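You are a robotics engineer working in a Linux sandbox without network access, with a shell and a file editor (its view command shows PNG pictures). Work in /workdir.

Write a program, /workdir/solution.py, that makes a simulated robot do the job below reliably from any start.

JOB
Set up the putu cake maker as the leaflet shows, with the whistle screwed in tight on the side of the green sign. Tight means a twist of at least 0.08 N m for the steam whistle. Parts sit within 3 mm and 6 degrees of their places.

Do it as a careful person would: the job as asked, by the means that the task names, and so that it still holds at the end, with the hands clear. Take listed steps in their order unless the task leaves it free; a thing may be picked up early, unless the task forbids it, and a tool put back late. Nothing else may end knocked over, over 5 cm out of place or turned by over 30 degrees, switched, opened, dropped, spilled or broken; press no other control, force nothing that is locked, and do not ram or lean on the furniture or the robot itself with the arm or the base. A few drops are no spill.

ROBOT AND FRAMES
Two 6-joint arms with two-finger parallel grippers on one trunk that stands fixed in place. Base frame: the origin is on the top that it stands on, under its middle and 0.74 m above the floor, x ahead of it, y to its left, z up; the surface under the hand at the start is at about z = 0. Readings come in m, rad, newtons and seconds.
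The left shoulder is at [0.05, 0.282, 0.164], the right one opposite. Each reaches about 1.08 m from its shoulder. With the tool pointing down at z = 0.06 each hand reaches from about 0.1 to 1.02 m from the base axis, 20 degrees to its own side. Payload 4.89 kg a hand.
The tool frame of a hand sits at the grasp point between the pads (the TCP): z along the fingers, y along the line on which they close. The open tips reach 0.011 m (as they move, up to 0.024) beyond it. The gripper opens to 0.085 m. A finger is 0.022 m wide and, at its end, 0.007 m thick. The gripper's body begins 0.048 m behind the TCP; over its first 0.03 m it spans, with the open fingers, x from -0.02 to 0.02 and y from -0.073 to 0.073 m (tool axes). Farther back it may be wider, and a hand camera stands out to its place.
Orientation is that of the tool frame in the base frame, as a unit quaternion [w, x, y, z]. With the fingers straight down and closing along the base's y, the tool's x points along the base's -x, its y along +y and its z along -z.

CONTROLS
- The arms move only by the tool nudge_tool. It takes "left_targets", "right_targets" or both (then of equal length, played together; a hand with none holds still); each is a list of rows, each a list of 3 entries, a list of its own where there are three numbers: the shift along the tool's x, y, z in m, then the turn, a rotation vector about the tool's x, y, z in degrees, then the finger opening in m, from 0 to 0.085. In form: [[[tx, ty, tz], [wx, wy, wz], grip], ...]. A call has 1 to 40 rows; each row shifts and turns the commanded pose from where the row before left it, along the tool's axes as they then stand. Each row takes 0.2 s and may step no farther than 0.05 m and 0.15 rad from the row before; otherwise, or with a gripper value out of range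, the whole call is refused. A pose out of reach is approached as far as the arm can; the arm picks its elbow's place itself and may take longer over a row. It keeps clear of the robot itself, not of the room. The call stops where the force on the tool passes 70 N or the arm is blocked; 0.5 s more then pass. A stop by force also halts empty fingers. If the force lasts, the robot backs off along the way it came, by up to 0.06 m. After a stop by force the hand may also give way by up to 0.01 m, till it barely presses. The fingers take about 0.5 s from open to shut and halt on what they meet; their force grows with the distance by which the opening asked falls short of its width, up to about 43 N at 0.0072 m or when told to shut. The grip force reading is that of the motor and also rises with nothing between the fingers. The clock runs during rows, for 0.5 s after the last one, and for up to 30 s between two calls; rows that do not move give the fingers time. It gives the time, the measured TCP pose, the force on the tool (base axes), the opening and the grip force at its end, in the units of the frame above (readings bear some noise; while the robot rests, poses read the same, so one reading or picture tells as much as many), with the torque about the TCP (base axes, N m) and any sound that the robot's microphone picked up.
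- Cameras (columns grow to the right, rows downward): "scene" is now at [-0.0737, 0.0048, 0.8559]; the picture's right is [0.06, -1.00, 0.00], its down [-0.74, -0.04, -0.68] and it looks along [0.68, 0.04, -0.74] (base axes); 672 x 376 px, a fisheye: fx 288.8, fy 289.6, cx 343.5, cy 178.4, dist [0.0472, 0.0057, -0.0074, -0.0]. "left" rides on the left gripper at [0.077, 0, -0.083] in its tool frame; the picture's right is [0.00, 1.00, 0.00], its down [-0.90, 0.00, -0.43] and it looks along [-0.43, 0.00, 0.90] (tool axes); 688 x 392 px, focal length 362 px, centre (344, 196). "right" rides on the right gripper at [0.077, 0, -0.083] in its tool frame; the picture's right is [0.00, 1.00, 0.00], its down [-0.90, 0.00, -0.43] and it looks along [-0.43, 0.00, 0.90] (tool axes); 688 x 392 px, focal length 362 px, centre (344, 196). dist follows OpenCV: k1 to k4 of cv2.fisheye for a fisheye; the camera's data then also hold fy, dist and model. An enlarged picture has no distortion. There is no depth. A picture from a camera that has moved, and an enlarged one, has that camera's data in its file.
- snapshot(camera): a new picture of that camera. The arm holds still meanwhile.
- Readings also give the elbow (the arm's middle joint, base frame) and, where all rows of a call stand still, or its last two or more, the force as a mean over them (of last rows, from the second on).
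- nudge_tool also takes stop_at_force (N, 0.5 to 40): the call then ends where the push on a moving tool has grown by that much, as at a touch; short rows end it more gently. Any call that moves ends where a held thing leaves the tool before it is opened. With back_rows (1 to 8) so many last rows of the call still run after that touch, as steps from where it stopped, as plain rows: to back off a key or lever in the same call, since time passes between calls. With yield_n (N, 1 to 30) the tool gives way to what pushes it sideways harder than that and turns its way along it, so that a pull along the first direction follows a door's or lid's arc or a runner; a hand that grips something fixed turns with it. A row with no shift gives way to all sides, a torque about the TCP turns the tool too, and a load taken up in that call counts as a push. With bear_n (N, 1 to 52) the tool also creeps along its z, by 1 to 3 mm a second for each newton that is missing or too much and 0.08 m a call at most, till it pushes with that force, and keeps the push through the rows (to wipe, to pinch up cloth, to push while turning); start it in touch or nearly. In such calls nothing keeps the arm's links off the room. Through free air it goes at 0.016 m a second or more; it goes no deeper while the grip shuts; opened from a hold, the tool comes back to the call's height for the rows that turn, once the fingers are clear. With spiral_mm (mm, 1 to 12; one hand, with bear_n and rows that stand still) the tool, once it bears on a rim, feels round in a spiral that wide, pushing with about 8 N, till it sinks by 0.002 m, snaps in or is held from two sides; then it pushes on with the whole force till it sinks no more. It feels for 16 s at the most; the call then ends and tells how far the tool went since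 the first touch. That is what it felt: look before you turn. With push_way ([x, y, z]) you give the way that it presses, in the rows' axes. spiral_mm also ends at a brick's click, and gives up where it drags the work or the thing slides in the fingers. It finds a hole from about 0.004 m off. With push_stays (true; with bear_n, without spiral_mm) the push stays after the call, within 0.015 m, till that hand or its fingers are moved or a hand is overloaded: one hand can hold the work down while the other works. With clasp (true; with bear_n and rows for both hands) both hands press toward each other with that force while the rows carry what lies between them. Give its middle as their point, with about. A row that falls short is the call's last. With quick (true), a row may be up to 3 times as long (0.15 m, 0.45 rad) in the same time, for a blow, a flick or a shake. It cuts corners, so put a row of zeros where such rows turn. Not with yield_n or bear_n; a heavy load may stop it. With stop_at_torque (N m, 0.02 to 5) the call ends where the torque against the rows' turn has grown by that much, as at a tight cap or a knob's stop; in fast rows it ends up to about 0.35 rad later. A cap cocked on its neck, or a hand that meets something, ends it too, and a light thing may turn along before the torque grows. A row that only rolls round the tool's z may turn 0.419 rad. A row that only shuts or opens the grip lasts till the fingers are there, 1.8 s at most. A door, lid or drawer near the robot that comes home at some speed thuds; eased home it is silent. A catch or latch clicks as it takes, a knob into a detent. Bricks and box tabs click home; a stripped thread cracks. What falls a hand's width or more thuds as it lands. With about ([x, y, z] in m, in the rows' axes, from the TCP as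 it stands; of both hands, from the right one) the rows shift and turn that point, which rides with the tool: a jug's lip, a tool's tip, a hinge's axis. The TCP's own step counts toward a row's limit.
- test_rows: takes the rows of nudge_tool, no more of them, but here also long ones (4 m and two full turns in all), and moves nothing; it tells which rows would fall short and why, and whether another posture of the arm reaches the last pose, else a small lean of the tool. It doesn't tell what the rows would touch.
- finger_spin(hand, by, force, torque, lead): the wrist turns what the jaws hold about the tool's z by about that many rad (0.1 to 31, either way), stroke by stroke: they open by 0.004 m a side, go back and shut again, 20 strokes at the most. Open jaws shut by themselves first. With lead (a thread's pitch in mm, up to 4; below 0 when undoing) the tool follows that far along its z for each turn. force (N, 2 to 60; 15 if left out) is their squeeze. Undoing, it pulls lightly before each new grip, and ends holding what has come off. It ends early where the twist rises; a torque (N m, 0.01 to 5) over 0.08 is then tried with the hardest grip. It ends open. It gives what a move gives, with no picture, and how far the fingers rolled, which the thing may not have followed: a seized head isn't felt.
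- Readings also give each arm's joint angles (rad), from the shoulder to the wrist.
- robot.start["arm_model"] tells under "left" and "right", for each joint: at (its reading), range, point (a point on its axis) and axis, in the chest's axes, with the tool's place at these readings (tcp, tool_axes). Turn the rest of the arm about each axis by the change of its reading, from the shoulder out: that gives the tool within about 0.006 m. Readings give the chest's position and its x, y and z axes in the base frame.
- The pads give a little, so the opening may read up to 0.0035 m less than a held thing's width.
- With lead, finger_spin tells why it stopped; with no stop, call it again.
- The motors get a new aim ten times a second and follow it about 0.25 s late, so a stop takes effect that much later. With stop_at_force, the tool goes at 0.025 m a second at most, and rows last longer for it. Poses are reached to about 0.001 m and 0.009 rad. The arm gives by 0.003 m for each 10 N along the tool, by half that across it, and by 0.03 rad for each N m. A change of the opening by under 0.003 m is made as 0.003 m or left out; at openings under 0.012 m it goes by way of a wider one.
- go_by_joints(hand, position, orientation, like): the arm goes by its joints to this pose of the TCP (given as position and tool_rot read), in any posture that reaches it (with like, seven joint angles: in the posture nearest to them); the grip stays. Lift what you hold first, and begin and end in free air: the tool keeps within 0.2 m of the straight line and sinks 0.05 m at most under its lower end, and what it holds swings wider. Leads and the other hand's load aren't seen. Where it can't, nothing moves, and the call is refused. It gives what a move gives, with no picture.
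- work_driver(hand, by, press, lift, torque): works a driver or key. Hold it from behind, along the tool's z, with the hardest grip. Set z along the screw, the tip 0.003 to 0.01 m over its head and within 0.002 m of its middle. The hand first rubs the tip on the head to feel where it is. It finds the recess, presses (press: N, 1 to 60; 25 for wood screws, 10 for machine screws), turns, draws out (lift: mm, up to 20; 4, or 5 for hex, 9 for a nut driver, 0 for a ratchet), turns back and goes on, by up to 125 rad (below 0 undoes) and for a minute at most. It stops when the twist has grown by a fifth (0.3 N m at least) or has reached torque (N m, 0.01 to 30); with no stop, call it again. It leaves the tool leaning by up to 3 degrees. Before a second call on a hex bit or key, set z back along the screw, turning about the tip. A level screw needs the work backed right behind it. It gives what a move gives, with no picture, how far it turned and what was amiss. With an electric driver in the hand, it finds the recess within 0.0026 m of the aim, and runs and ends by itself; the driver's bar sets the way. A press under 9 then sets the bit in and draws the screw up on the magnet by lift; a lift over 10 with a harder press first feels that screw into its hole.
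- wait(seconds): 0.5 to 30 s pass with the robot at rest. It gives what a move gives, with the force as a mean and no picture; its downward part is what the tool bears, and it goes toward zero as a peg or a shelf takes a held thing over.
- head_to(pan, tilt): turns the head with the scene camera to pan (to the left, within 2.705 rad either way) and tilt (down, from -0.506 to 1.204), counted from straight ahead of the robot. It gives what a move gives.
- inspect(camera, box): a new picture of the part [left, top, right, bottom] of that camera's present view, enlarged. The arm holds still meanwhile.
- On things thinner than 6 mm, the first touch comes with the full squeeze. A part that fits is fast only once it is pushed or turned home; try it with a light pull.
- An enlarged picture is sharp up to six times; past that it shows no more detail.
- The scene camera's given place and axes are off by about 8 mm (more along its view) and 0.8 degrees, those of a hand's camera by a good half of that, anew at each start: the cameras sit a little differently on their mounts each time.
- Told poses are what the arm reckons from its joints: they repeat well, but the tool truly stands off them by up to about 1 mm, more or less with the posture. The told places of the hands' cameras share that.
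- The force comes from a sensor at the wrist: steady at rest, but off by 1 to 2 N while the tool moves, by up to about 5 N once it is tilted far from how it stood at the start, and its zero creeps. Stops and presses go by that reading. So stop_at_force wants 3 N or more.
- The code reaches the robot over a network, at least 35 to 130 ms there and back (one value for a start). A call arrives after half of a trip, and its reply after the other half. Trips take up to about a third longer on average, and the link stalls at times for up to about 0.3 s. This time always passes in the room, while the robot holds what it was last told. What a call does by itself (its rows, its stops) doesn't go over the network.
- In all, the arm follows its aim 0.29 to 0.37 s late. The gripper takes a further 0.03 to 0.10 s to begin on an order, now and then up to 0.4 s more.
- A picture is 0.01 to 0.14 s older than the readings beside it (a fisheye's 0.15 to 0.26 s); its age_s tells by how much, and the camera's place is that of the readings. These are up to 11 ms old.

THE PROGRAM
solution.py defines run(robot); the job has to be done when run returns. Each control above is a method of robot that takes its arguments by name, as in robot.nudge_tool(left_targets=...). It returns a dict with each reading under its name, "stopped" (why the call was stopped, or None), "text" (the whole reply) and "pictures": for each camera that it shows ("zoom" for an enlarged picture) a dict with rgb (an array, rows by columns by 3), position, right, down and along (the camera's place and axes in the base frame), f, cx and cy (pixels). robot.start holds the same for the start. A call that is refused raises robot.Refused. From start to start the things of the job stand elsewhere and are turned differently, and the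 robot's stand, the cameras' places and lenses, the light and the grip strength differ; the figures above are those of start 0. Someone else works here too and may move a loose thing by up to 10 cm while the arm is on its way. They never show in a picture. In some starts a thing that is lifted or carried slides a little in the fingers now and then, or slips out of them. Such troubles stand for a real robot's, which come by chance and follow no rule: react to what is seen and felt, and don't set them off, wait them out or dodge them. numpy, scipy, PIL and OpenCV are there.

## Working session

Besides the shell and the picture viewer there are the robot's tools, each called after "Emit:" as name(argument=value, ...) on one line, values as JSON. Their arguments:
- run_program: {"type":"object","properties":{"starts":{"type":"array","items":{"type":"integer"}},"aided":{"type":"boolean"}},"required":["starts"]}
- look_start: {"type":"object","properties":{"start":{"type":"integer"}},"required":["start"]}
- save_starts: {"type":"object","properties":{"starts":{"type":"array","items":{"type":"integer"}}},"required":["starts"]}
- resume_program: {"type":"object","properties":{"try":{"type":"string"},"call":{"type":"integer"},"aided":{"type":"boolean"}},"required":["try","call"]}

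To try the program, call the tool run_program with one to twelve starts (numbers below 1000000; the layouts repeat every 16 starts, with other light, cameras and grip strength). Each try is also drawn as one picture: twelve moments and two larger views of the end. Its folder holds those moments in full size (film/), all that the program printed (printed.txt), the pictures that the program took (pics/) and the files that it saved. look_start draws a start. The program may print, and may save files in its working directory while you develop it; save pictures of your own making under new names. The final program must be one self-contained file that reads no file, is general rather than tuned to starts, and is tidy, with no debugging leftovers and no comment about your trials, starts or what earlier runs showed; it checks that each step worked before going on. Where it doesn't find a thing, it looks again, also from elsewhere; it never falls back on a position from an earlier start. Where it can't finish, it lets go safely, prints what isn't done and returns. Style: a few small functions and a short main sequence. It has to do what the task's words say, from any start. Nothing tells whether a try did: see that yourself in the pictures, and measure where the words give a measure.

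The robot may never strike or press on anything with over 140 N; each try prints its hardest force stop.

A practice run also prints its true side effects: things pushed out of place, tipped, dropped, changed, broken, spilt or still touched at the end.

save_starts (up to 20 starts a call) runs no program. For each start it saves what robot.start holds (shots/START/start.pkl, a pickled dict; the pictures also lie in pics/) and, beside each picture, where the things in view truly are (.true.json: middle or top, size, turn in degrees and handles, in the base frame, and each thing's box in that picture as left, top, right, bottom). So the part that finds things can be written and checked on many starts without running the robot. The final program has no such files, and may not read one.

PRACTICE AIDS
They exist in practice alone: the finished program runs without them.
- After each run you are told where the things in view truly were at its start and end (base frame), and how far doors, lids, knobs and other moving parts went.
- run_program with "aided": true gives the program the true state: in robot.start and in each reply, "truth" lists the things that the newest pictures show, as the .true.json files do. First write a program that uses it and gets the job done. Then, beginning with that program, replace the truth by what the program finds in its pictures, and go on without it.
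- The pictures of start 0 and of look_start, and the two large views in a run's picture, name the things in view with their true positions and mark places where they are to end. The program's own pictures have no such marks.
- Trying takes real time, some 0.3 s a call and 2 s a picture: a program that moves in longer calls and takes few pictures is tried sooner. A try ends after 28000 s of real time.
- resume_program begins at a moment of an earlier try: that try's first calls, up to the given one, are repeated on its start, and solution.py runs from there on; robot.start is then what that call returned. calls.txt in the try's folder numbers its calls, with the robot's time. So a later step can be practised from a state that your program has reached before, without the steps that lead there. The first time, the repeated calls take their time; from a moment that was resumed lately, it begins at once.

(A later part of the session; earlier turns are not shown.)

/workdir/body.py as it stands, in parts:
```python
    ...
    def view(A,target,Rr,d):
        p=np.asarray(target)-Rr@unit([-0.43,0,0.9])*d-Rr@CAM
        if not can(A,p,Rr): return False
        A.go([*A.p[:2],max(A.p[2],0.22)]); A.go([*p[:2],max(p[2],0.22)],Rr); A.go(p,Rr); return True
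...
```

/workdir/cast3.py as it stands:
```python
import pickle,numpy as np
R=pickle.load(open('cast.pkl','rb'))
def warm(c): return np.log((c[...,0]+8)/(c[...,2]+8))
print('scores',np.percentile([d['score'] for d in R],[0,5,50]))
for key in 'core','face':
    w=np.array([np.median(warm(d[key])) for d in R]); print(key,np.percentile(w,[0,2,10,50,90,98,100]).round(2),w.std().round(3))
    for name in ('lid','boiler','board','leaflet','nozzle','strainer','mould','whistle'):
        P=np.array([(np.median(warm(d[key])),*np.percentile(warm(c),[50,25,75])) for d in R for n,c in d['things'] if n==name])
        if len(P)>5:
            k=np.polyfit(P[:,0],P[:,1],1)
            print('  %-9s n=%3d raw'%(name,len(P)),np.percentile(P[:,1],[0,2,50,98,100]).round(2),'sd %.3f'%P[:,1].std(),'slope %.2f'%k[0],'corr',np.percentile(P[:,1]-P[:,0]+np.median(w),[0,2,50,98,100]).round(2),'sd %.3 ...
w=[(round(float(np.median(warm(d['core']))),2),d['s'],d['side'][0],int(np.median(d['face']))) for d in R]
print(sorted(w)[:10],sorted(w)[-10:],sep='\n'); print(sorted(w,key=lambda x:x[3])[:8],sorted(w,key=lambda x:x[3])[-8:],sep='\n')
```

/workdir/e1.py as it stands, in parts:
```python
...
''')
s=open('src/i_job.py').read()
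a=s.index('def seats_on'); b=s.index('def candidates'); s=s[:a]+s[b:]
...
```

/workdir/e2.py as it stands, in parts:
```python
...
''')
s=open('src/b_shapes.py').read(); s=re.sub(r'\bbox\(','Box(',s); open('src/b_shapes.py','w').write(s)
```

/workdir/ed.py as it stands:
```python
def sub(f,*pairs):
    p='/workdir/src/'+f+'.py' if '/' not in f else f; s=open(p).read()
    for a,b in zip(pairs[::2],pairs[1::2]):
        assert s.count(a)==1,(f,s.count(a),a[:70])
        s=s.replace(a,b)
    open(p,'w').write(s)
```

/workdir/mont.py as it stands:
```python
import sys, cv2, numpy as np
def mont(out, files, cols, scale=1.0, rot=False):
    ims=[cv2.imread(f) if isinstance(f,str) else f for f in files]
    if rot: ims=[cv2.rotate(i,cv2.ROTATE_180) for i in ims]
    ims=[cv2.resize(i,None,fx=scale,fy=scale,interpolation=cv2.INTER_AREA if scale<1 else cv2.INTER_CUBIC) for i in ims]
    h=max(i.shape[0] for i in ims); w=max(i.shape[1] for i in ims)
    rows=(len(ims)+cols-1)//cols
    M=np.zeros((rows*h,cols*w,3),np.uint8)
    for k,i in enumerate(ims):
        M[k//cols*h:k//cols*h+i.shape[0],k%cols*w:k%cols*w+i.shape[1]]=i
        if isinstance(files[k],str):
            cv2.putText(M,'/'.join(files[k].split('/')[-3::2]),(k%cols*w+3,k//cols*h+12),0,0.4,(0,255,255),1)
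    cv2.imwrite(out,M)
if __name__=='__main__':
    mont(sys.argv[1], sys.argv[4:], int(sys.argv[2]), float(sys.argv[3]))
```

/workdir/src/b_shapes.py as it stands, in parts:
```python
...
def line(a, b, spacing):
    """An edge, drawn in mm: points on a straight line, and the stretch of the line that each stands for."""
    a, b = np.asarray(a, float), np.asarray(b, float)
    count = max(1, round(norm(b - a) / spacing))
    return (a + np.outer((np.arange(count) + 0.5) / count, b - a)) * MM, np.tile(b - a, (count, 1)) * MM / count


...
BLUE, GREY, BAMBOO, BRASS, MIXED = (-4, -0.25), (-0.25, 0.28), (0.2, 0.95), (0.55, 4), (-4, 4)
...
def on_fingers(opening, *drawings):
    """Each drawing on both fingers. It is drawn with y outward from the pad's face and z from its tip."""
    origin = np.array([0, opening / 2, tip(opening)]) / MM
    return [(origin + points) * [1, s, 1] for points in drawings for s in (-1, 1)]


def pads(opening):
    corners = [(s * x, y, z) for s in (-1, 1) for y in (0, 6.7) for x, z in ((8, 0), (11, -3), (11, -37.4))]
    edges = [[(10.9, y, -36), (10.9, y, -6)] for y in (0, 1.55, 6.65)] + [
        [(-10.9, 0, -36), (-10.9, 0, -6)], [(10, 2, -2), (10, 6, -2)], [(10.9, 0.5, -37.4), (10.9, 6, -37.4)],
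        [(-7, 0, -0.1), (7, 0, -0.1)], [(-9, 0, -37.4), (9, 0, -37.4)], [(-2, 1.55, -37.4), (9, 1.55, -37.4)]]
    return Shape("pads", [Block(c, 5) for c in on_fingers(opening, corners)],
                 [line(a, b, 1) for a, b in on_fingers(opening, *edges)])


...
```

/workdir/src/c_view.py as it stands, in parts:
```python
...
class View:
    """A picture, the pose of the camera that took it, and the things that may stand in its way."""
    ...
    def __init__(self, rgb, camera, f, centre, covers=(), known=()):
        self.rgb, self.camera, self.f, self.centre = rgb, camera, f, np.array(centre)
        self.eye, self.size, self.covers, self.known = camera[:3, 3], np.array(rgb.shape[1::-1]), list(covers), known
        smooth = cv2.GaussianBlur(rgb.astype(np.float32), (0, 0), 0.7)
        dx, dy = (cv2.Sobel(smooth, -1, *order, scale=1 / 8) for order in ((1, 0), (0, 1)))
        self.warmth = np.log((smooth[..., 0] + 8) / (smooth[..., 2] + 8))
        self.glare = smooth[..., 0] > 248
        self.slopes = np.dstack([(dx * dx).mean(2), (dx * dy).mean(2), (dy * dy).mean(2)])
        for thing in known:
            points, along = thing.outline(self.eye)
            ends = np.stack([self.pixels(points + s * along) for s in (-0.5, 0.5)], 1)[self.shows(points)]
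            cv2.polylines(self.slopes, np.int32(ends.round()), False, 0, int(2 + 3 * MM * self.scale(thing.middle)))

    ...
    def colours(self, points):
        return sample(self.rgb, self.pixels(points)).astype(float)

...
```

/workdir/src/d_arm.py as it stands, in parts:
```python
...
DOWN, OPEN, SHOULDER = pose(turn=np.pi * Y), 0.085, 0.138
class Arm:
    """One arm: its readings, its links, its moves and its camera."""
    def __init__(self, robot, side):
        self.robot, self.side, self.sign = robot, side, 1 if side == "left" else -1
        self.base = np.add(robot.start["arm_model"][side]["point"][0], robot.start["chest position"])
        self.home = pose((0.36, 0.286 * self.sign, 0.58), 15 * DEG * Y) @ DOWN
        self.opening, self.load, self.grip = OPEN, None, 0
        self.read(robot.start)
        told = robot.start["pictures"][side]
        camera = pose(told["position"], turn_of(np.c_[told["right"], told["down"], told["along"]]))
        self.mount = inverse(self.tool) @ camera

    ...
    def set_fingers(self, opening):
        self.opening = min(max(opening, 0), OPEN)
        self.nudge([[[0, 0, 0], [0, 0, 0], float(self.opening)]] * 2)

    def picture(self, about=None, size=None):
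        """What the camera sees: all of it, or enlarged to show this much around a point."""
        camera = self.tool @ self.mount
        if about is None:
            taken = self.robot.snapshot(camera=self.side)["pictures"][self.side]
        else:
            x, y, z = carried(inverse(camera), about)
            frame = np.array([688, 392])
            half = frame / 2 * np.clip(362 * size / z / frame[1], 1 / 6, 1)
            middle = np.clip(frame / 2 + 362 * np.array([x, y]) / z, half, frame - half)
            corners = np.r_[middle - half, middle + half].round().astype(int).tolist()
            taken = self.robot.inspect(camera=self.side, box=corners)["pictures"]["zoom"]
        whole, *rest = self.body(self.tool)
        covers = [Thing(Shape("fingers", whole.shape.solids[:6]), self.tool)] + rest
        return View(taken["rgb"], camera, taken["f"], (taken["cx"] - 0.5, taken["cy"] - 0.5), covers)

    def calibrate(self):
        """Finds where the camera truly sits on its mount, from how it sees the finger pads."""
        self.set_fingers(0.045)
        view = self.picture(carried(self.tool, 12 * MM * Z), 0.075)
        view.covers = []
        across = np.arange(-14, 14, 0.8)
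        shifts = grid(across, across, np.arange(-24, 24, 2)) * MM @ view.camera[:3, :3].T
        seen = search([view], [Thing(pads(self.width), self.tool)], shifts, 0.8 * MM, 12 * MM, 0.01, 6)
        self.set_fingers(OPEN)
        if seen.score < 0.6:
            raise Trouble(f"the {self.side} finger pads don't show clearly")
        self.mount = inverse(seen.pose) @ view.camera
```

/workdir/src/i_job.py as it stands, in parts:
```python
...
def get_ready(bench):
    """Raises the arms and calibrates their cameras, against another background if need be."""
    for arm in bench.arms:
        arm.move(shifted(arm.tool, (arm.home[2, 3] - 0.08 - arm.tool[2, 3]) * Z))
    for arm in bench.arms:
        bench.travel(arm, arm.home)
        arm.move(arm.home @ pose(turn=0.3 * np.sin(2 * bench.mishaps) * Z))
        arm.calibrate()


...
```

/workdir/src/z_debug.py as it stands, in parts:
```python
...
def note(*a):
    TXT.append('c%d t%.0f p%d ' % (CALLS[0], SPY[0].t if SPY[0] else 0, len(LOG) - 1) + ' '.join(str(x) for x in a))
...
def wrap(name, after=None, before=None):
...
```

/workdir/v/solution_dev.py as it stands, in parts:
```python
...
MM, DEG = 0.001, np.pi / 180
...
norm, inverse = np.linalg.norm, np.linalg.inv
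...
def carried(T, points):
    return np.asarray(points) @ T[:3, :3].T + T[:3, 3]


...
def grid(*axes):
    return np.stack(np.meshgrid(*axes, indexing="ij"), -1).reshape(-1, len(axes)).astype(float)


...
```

```bash
cd /workdir && sed -i 's/(p\[.cx.\]-.5,p\[.cy.\]-.5),a.body(a.tool))/(p["cx"]-.5,p["cy"]-.5),[Thing(Shape("f",hand(0.085).solids[:6]),a.tool)])/' cast2.py && OMP_NUM_THREADS=1 python cast2.py && python cast3.py; python mont.py v/a.png 3 0.6 shots/1077/pics/000_{left,right}.png shots/1052/pics/000_left.png shots/1045/pics/000_right.png shots/1020/pics/000_right.png shots/1039/pics/000_right.png shots/1059/pics/000_right.png shots/1011/pics/000_right.png shots/1054/pics/000_left.png
```

```text
scores [0.57306196 0.62457282 0.74856342]
core [-0.08 -0.07  0.    0.08  0.19  0.25  0.43] 0.078
  lid       n= 76 raw [-0.14 -0.09  0.04  0.17  0.19] sd 0.072 slope 0.67 corr [-0.32 -0.06  0.04  0.11  0.14] sd 0.053
  board     n= 29 raw [-0.66 -0.64 -0.5  -0.29 -0.27] sd 0.094 slope 0.95 corr [-0.62 -0.58 -0.49 -0.31 -0.28] sd 0.059
  leaflet   n=156 raw [-0.11 -0.06  0.03  0.2   0.22] sd 0.061 slope 0.66 corr [-0.15 -0.08  0.05  0.09  0.11] sd 0.044
  nozzle    n=119 raw [-0.19 -0.15 -0.01  0.12  0.17] sd 0.067 slope 0.72 corr [-0.16 -0.12  0.01  0.07  0.08] sd 0.046
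  strainer  n=231 raw [0.77 0.81 1.04 1.31 1.41] sd 0.123 slope 0.74 corr [0.74 0.81 1.04 1.25 1.33] sd 0.110
  mould     n= 81 raw [0.24 0.27 0.6  0.86 0.91] sd 0.161 slope 0.06 corr [0.01 0.08 0.68 0.77 0.79] sd 0.190
  whistle   n=  6 raw [0.72 0.72 0.8  1.05 1.08] sd 0.122 slope -0.43 corr [0.36 0.39 0.77 1.08 1.1 ] sd 0.231
face [-0.13 -0.11 -0.06  0.02  0.11  0.16  0.22] 0.066
  lid       n= 76 raw [-0.14 -0.09  0.04  0.17  0.19] sd 0.072 slope 0.93 corr [-0.08 -0.04  0.04  0.12  0.13] sd 0.040
  board     n= 29 raw [-0.66 -0.64 -0.5  -0.29 -0.27] sd 0.094 slope 1.15 corr [-0.62 -0.59 -0.5  -0.35 -0.34] sd 0.057
  leaflet   n=156 raw [-0.11 -0.06  0.03  0.2   0.22] sd 0.061 slope 0.79 corr [-0.08 -0.05  0.05  0.08  0.09] sd 0.033
  nozzle    n=119 raw [-0.19 -0.15 -0.01  0.12  0.17] sd 0.067 slope 0.92 corr [-0.1  -0.08  0.    0.06  0.08] sd 0.040
  strainer  n=231 raw [0.77 0.81 1.04 1.31 1.41] sd 0.123 slope 0.79 corr [0.76 0.8  1.03 1.27 1.31] sd 0.112
  mould     n= 81 raw [0.24 0.27 0.6  0.86 0.91] sd 0.161 slope 1.06 corr [0.25 0.27 0.65 0.77 0.79] sd 0.146
  whistle   n=  6 raw [0.72 0.72 0.8  1.05 1.08] sd 0.122 slope 4.45 corr [0.73 0.73 0.81 1.03 1.05] sd 0.114
[(-0.08, 1020, 'r', 221), (-0.07, 10, 'l', 151), (-0.07, 1017, 'r', 141), (-0.07, 1049, 'r', 172), (-0.07, 1060, 'r', 213), (-0.05, 0, 'r', 174), (-0.04, 0, 'l', 193), (-0.04, 6, 'r', 154), (-0.04, 9, 'r', 176), (-0.04, 10, 'r', 164)]
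[(0.21, 1054, 'l', 110), (0.22, 1044, 'r', 158), (0.23, 1074, 'l', 189), (0.24, 11, 'r', 176), (0.24, 1065, 'l', 151), (0.25, 1072, 'r', 224), (0.26, 1011, 'r', 254), (0.26, 1045, 'r', 240), (0.27, 1052, 'l', 164), (0.43, 1077, 'r', 252)]
[(0.12, 1039, 'r', 81), (0.17, 1024, 'r', 104), (-0.02, 1033, 'l', 110), (0.21, 1054, 'l', 110), (0.08, 1016, 'l', 111), (-0.04, 1035, 'r', 121), (0.0, 1012, 'l', 122), (0.04, 1024, 'l', 122)]
[(0.04, 1029, 'r', 248), (0.06, 1043, 'r', 250), (0.43, 1077, 'r', 252), (0.26, 1011, 'r', 254), (0.18, 1062, 'r', 254), (0.09, 3, 'r', 255), (0.17, 1013, 'r', 255), (0.03, 1059, 'r', 255)]
```

View /workdir/v/a.png

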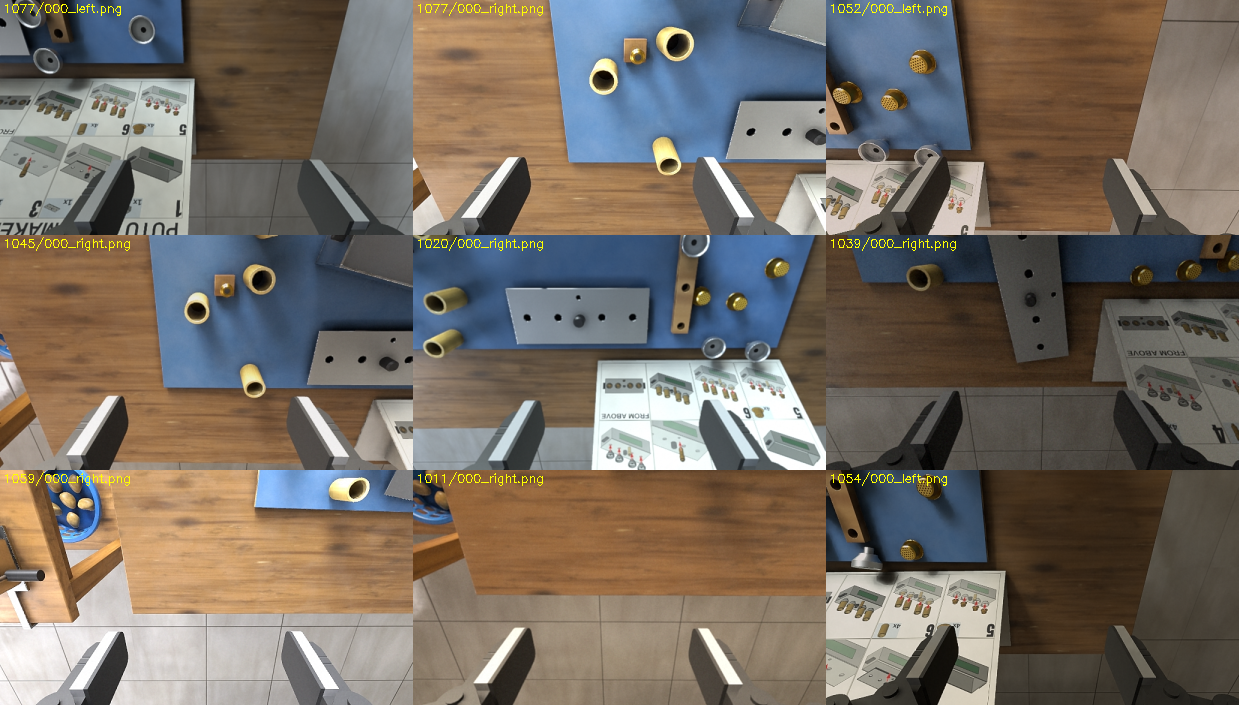

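```bash
cd /workdir && cp -r src old/src_ctx10a && python - <<'EOF'
from ed import sub
sub('src/b_shapes.py','''                 [line(a, b, 1) for a, b in on_fingers(opening, *edges)])''','''                 [line(a, b, 1) for a, b in on_fingers(opening, *edges)], MIXED)''')
sub('src/d_arm.py','''        self.opening, self.load, self.grip = OPEN, None, 0
''','''        self.opening, self.load, self.grip, self.gains = OPEN, None, 0, np.ones(3)
''',
'''        return View(taken["rgb"], camera, taken["f"], (taken["cx"] - 0.5, taken["cy"] - 0.5), covers)

    def calibrate(self):
        """Finds where the camera truly sits on its mount, from how it sees the finger pads."""
''','''        rgb = np.float32(taken["rgb"] * self.gains)
        return View(rgb, camera, taken["f"], (taken["cx"] - 0.5, taken["cy"] - 0.5), covers)

    def calibrate(self, least):
        """Finds where the camera truly sits on its mount, and its colour cast, from how it sees the grey pads."""
''',
'''        self.set_fingers(OPEN)
        if seen.score < 0.6:
''','''        sides = np.concatenate(on_fingers(self.width, grid([11], [3, 4, 5], range(-34, -6)))) * MM
        self.set_fingers(OPEN)
        if seen.score < least:
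''',
'''        self.mount = inverse(seen.pose) @ view.camera
''','''        grey = np.median(view.colours(carried(seen.pose, sides)), 0) + 8
        self.mount, self.gains = inverse(seen.pose) @ view.camera, self.gains * grey[0] / grey
''')
sub('src/i_job.py','arm.calibrate()','arm.calibrate(0.6 - 0.04 * bench.mishaps)')
sub('src/c_view.py','cv2.GaussianBlur(rgb.astype(np.float32), (0, 0), 0.7)','cv2.GaussianBlur(np.float32(rgb), (0, 0), 0.7)')
EOF
cat src/z_debug.py; cat kin.py | head -60; cat build.sh
```

```text
# ================================================================ development only
import pickle, time, builtins, traceback
T0 = time.time(); LOG = []; CALLS = [0]; TRUTH = [None]; SPY = [None]; TXT = []; EVENTS = []
def note(*a):
    TXT.append('c%d t%.0f p%d ' % (CALLS[0], SPY[0].t if SPY[0] else 0, len(LOG) - 1) + ' '.join(str(x) for x in a))
def print(*a):
    note('##', *a); EVENTS.append('c%d p%d ' % (CALLS[0], len(LOG) - 1) + ' '.join(map(str, a)).replace('Mishap: ', '').replace('the ', '').replace('; commanded pose is now measured one', '').replace(' arm was stopped:', '').replace('stopped in ', ''))
def show(t):
    return "%s %s tilt %.0f yaw %.1f score %.2f" % (t.shape.name, (t.middle * 1e3).round(1), angle(t.axis, Z) / DEG, heading(t.pose[:3, 0]) / DEG, t.score)
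def vs_truth(t):
    c = [u for u in TRUTH[0] or [] if t.shape.name.replace('maker', 'lid') in u['name'] and 'leaflet' not in u['name']]
    if not c: return ''
    m = carried(t.pose, LID.middle) if t.shape.name == 'maker' else t.middle
    u = min(c, key=lambda u: norm(m - u['centre']))
    return 'err %s (true tilt %d)' % (((m - u['centre']) * 1e3).round(1), u['tilt'])
def pack(t):
    return (t.shape.name, t.pose, t.score) + (([(s.shape.name, s.place) for s in BENCH[0].filled],) if t.shape.name == 'maker' else ())
BENCH = [None]
_picture = Bench.picture
def picture(self, arm, about=None, size=None):
    BENCH[0] = self
    v = _picture(self, arm, about, size)
    o = self.other(arm)
    LOG.append(dict(png=cv2.imencode('.png', v.rgb[:, :, ::-1])[1], camera=v.camera, f=v.f, centre=v.centre, side=arm.side, tool=arm.tool, width=arm.width,
                    load=pack(arm.load) if arm.load else None, other=(o.tool, o.width), about=about, size=size, things=[pack(t) for t in self.things], fits=[], call=CALLS[0], truth=TRUTH[0]))
    return v
Bench.picture = picture
def wrap(name, after=None, before=None):
    f = globals()[name]
    def g(*a, **k):
        s = before(*a, **k) if before else None
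        try:
            r = f(*a, **k)
        except Trouble as e:
            note(name, 'raised', e); raise
        if after: after(r, s, *a, **k)
        return r
    globals()[name] = g
def fitted(t):
    if LOG: LOG[-1]['fits'].append(pack(t))
wrap('identify', lambda r, s, view, place, *a: (fitted(r), note('identify', (place * 1e3).round(), '->', show(r), vs_truth(r))))
wrap('find_again', before=lambda bench, view, thing: note('find again', thing.shape.name))
def wrapm(name):
    f = getattr(Arm, name)
    def g(arm, *a, **k):
        T = arm.tool; r = f(arm, *a, **k)
        if arm.load or r: note('  ', name, 'went', ((arm.tool - T)[:3, 3] * 1e3).round(1), 'short of goal', ((arm.tool - a[0])[:3, 3] * 1e3).round(1) if name == 'feel' else SPY[0].text, SPY[0].force)
        return r
    setattr(Arm, name, g)
wrapm('feel'); wrapm('wiggle')
wrap('find_large', lambda r, s, *a: (fitted(r), note('large', show(r), vs_truth(r))))
wrap('recheck', lambda r, s, bench, view, thing, *a: (fitted(thing), note('recheck', r, show(thing), 'moved', ((thing.pose - s)[:3, 3] * 1e3).round(1), '%.1f deg' % (apart(thing.pose, s)[1] / DEG), vs_truth(thing))), lambda bench, view, thing, *a: thing.pose)
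def after_load(r, s, arm, view):
    t = arm.burden(arm.tool, 0, arm.load)[1]; t.score = rated([view], t).score; fitted(t)
    note('load', show(t), 'slid', ((carried(arm.load.pose, t.shape.middle) - carried(s, t.shape.middle)) * 1e3).round(1), '%.1f deg' % (angle(arm.load.axis, s[:3, 2]) / DEG), vs_truth(t))
wrap('check_load', after_load, lambda arm, view: arm.load.pose.copy())
wrap('reach_for', lambda r, s, bench, part, choose: note('no grasp') if not r[0] else note('reached', r[0].side, 'lean %.0f' % (angle(r[0].tool[:3, 2], -Z) / DEG), 'grasp', (r[1].pose[:3, 3] * 1e3).round(1), 'slant %.0f' % (angle(r[1].pose[:3, 2], -Z) / DEG), 'w', r[1].width))
wrap('lift', lambda _, s, bench, r, part: note('took', r.load.shape.name, 'grip %.1f -> %.1f' % (r.grip * 1e3, r.width * 1e3)))
wrap('put', lambda r, s, bench, arm, seat: note('put', seat.shape.name, 'REST' if not seat.depth else '', (seat.place * 1e3).round(), None if r is None else ((r.pose - seat.poses[0])[:3, 3] * 1e3).round(1)))
wrap('sits', lambda r, s, bench, arm, part, seat: note('sits', r, ((part.middle - carried(seat.poses[0], part.shape.middle)) * 1e3).round(1), '%.1f deg' % (angle(part.axis, seat.on.axis) / DEG)))
wrap('scan', lambda r, s, bench, spot, *a: note('scanned', (spot * 1e3).round(), ''.join(sorted(t.shape.name[0] for t in bench.all(*PARTS)))))
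wrap('survey', lambda r, s, bench: [note('   ', show(t)) for t in bench.things])
wrap('sight', lambda r, s, bench, views, *a: (fitted(t := rated([v.among(bench.without(bench.maker)) for v in views], bench.maker)), note('sight', show(t), 'moved', ((t.pose - s)[:3, 3] * 1e3).round(1), '%.1f deg' % (apart(t.pose, s)[1] / DEG), vs_truth(t))), lambda bench, *a: bench.maker.pose)
wrap('fill', before=lambda bench, seat: note('======== fill', seat.shape.name))
DROPS, MAXDROPS, SEED, MAXEVENTS, MAXTIME = {}, 3, 0, 10, 3000
class Spy:
    def __init__(s, robot): s.r = robot; s.start = robot.start; s.Refused = robot.Refused; s.t = 0; SPY[0] = s; s.drops = 0; s.rng = np.random.default_rng(int(robot.start['pictures']['scene']['rgb'].sum()) + SEED)
    def __getattr__(s, name):
        def call(**k):
            if len(EVENTS) > MAXEVENTS + s.drops or time.time() - T0 > MAXTIME: raise RuntimeError('dev limit')
            dropped = False
            key = 'left_targets' if 'left_targets' in k else 'right_targets'
            if name == 'nudge_tool' and len(k) == 1 and BENCH[0] and (a := BENCH[0].holder()) and a.side in key and len(k[key]) > 8 and s.drops < MAXDROPS and s.rng.random() < DROPS.get(a.load.shape.name, 0):
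                n = int(s.rng.integers(0, 5)); s.drops += 1; dropped = True
                k = {key: k[key][:n] + [[k[key][n][0], k[key][n][1], a.grip + 0.012]] + [[[0, 0, 0], [0, 0, 0], a.grip + 0.012]] * 2 + [[[0, 0, 0], [0, 0, 0], 0]] * 2}
            r = getattr(s.r, name)(**k)
            if dropped: r = dict(r, stopped='TESTDROP ' + a.load.shape.name)
            CALLS[0] += 1; s.t = r.get('t', s.t); TRUTH[0] = r.get('truth')
            if name == 'test_rows' and 'every row is in reach' not in r['text']: note('  test_rows:', r['text'][:300])
            side = k.get('hand') or ('left' if 'left_targets' in k else 'right')
            s.force = r.get(side + '_ft_force'); s.text = ' '.join(l for l in r['text'].split('\n') if not l.startswith(('left_', 'right_', 'chest', 'head', 't:')))[:260]
            if r.get('stopped') and 'as much as was asked' not in r['stopped']: note('  ', name, 'stopped:', r['stopped'], r[side + '_ft_force'], r[side + '_ft_torque'])
            if name == 'finger_spin': note('  spin', s.text, r[side + '_position'], r[side + '_grip_width'])
            for key in r:
                if 'sound' in key and r[key]: print(key, r[key])
            return r
        return call
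_run = run
def run(robot):
    t0 = time.time(); c0 = time.process_time(); spy = Spy(robot)
    try:
        _run(spy)
    except Exception:
        builtins.print(traceback.format_exc()[-500:] if 'dev limit' not in traceback.format_exc()[-30:] else 'DEV LIMIT')
    finally:
        builtins.print('; '.join(EVENTS)[:900])
        builtins.print('real %.0f s, cpu %.0f s, sim %.0f s, calls %d, pictures %d' % (time.time() - t0, time.process_time() - c0, spy.t, CALLS[0], len(LOG)))
        pickle.dump(LOG, open('log.pkl', 'wb')); open('log.txt', 'w').write('\n'.join(TXT) + '\n')
# kinematics-only dry run of the planner on true layouts:  kin.py layout...
import sys
from t2 import *
import dev
G=dev.__dict__
class Kin:
    Refused=RuntimeError
    def __init__(s,start):
        s.start=pickle.load(open(f'/workdir/shots/{start}/start.pkl','rb')); s.r=dict(s.start); s.t=0; s.bench=None; s.calls=0
    def test_rows(s,**k): return {'text':'every row is in reach'}
    def finger_spin(s,**k): return dict(s.r,stopped='torque asked for')
    def nudge_tool(s,**k):
        s.calls+=1
        for side in ('left','right'):
            rows=k.get(side+'_targets')
            if not rows: continue
            w,*xyz=s.r[side+'_tool_rot']; T=pose(s.r[side+'_position'],Rotation.from_quat([*xyz,w]).as_rotvec())
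            for a,b,g in rows:
                assert norm(a)<=0.05 and norm(b)*DEG<=0.15,(a,b)
                T=T@pose(a,np.array(b)*DEG); s.t+=0.2
            x,y,z,w=Rotation.from_matrix(T[:3,:3]).as_quat()
            s.r[side+'_position']=T[:3,3]; s.r[side+'_tool_rot']=[w,x,y,z]; s.r[side+'_grip_width']=g if g>0 else s.gw
            s.t+=0.5
        return dict(s.r,stopped='touch' if k.get('stop_at_force')==4 else None)
def world(s):
    rng=np.random.default_rng(s); out=[]
    for t in truth(s):
        th=truthpose(t)
        if th is None: continue
        if t['tilt']>2:
            if th.shape in PARTS: th.pose=turned(th.pose,level(rng.uniform(0,7))*t['tilt']*DEG,th.middle)
            else:
                c=[turned(th.pose,sg*th.pose[:3,1]*t['tilt']*DEG,th.middle) for sg in (1,-1)]
                th.pose=min(c,key=lambda P:P[0,2]*(-1 if th.shape is LID else 1))
        out.append(th)
    if not any(t.shape is BOARD for t in out): out.append(Thing(BOARD,pose((0.35,-0.128,0),-np.pi/2*Z)))
    if not any(t.shape is LEAFLET for t in out): out.append(Thing(LEAFLET,pose((0.635,0.11,0),-np.pi/2*Z)))
    for sh,n in ((WHISTLE,1),(MOULD,4),(NOZZLE,4),(STRAINER,4)):
        for i in range(n-sum(t.shape is sh for t in out)): out.append(Thing(sh,pose((0.31,-0.44,0.019) if sh is WHISTLE else (0.3+.08*i,-0.52 if sh is MOULD else 0.33,0.012))))
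    return out
def dry(s):
    r=Kin(s); b=Bench(r); WHY[0]=0
    for arm in b.arms:
        arm.move(shifted(arm.tool,(arm.home[2,3]-0.08-arm.tool[2,3])*Z))
    for arm in b.arms: b.park(arm)
    b.things=world(s); b.maker,=b.all(BOILER)
    G['recheck']=lambda *a,**k: True; G['check_load']=lambda *a: None; G['scan']=G['turn_to_sign']=G['measure']=G['sight']=G['look_again']=lambda *a: None; b.picture=lambda *a: None
    def rf(bench,part,choose):
        arm,g=_rf(bench,part,choose)
        if not arm: return arm,g
        r.gw=g.width
        out.append('%s%s(%d/%d)'%(part.shape.name[0],arm.side[0].upper(),angle(part.axis,Z)/DEG,angle(arm.tool[:3,2],-Z)/DEG)); return arm,g
    def lg(arm,o): out.append('>%d'%(angle(arm.tool[:3,2],-Z)/DEG)); _lg(arm,o)
    def pt(bench,arm,seat):
        if not seat.depth: out.append('REST')
        return _pt(bench,arm,seat)
    G['reach_for']=rf; G['let_go']=lg; G['put']=pt; out=[]; t0=time.time(); G['print']=lambda *a: out.append('['+a[0][8:]+']') if out[-1][1:-1]!=a[0][8:] else None
    G['sits']=lambda bench,arm,part,seat: norm(seat.offset(part))<.01 and (part.score>0 or len(bench.filled)==12 or arm.width<.07)
    try:
        set_up(b)
#!/bin/bash
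# build.sh [final]
if [ "$1" = final ]; then cat /workdir/src/[a-y]*.py > /workdir/solution.py; else cat /workdir/src/*.py > /workdir/solution.py; fi
python3 -m pyflakes /workdir/solution.py 2>/dev/null; python3 -c "import ast;ast.parse(open('/workdir/solution.py').read())"; wc -l /workdir/solution.py
```

```bash
cd /workdir && python - <<'EOF'
from ed import sub
sub('src/z_debug.py',"cv2.imencode('.png', v.rgb[:, :, ::-1])[1]","cv2.imencode('.png', np.uint8(np.clip(v.rgb[:, :, ::-1] + 0.5, 0, 255)))[1]",
"wrap('fill',","""_cal = Arm.calibrate
def _cal2(arm, least):
    _cal(arm, least); note('calibrated', arm.side, arm.gains.round(2))
Arm.calibrate = _cal2
wrap('fill',""")
EOF
./build.sh
```

```text
1689 /workdir/solution.py
```

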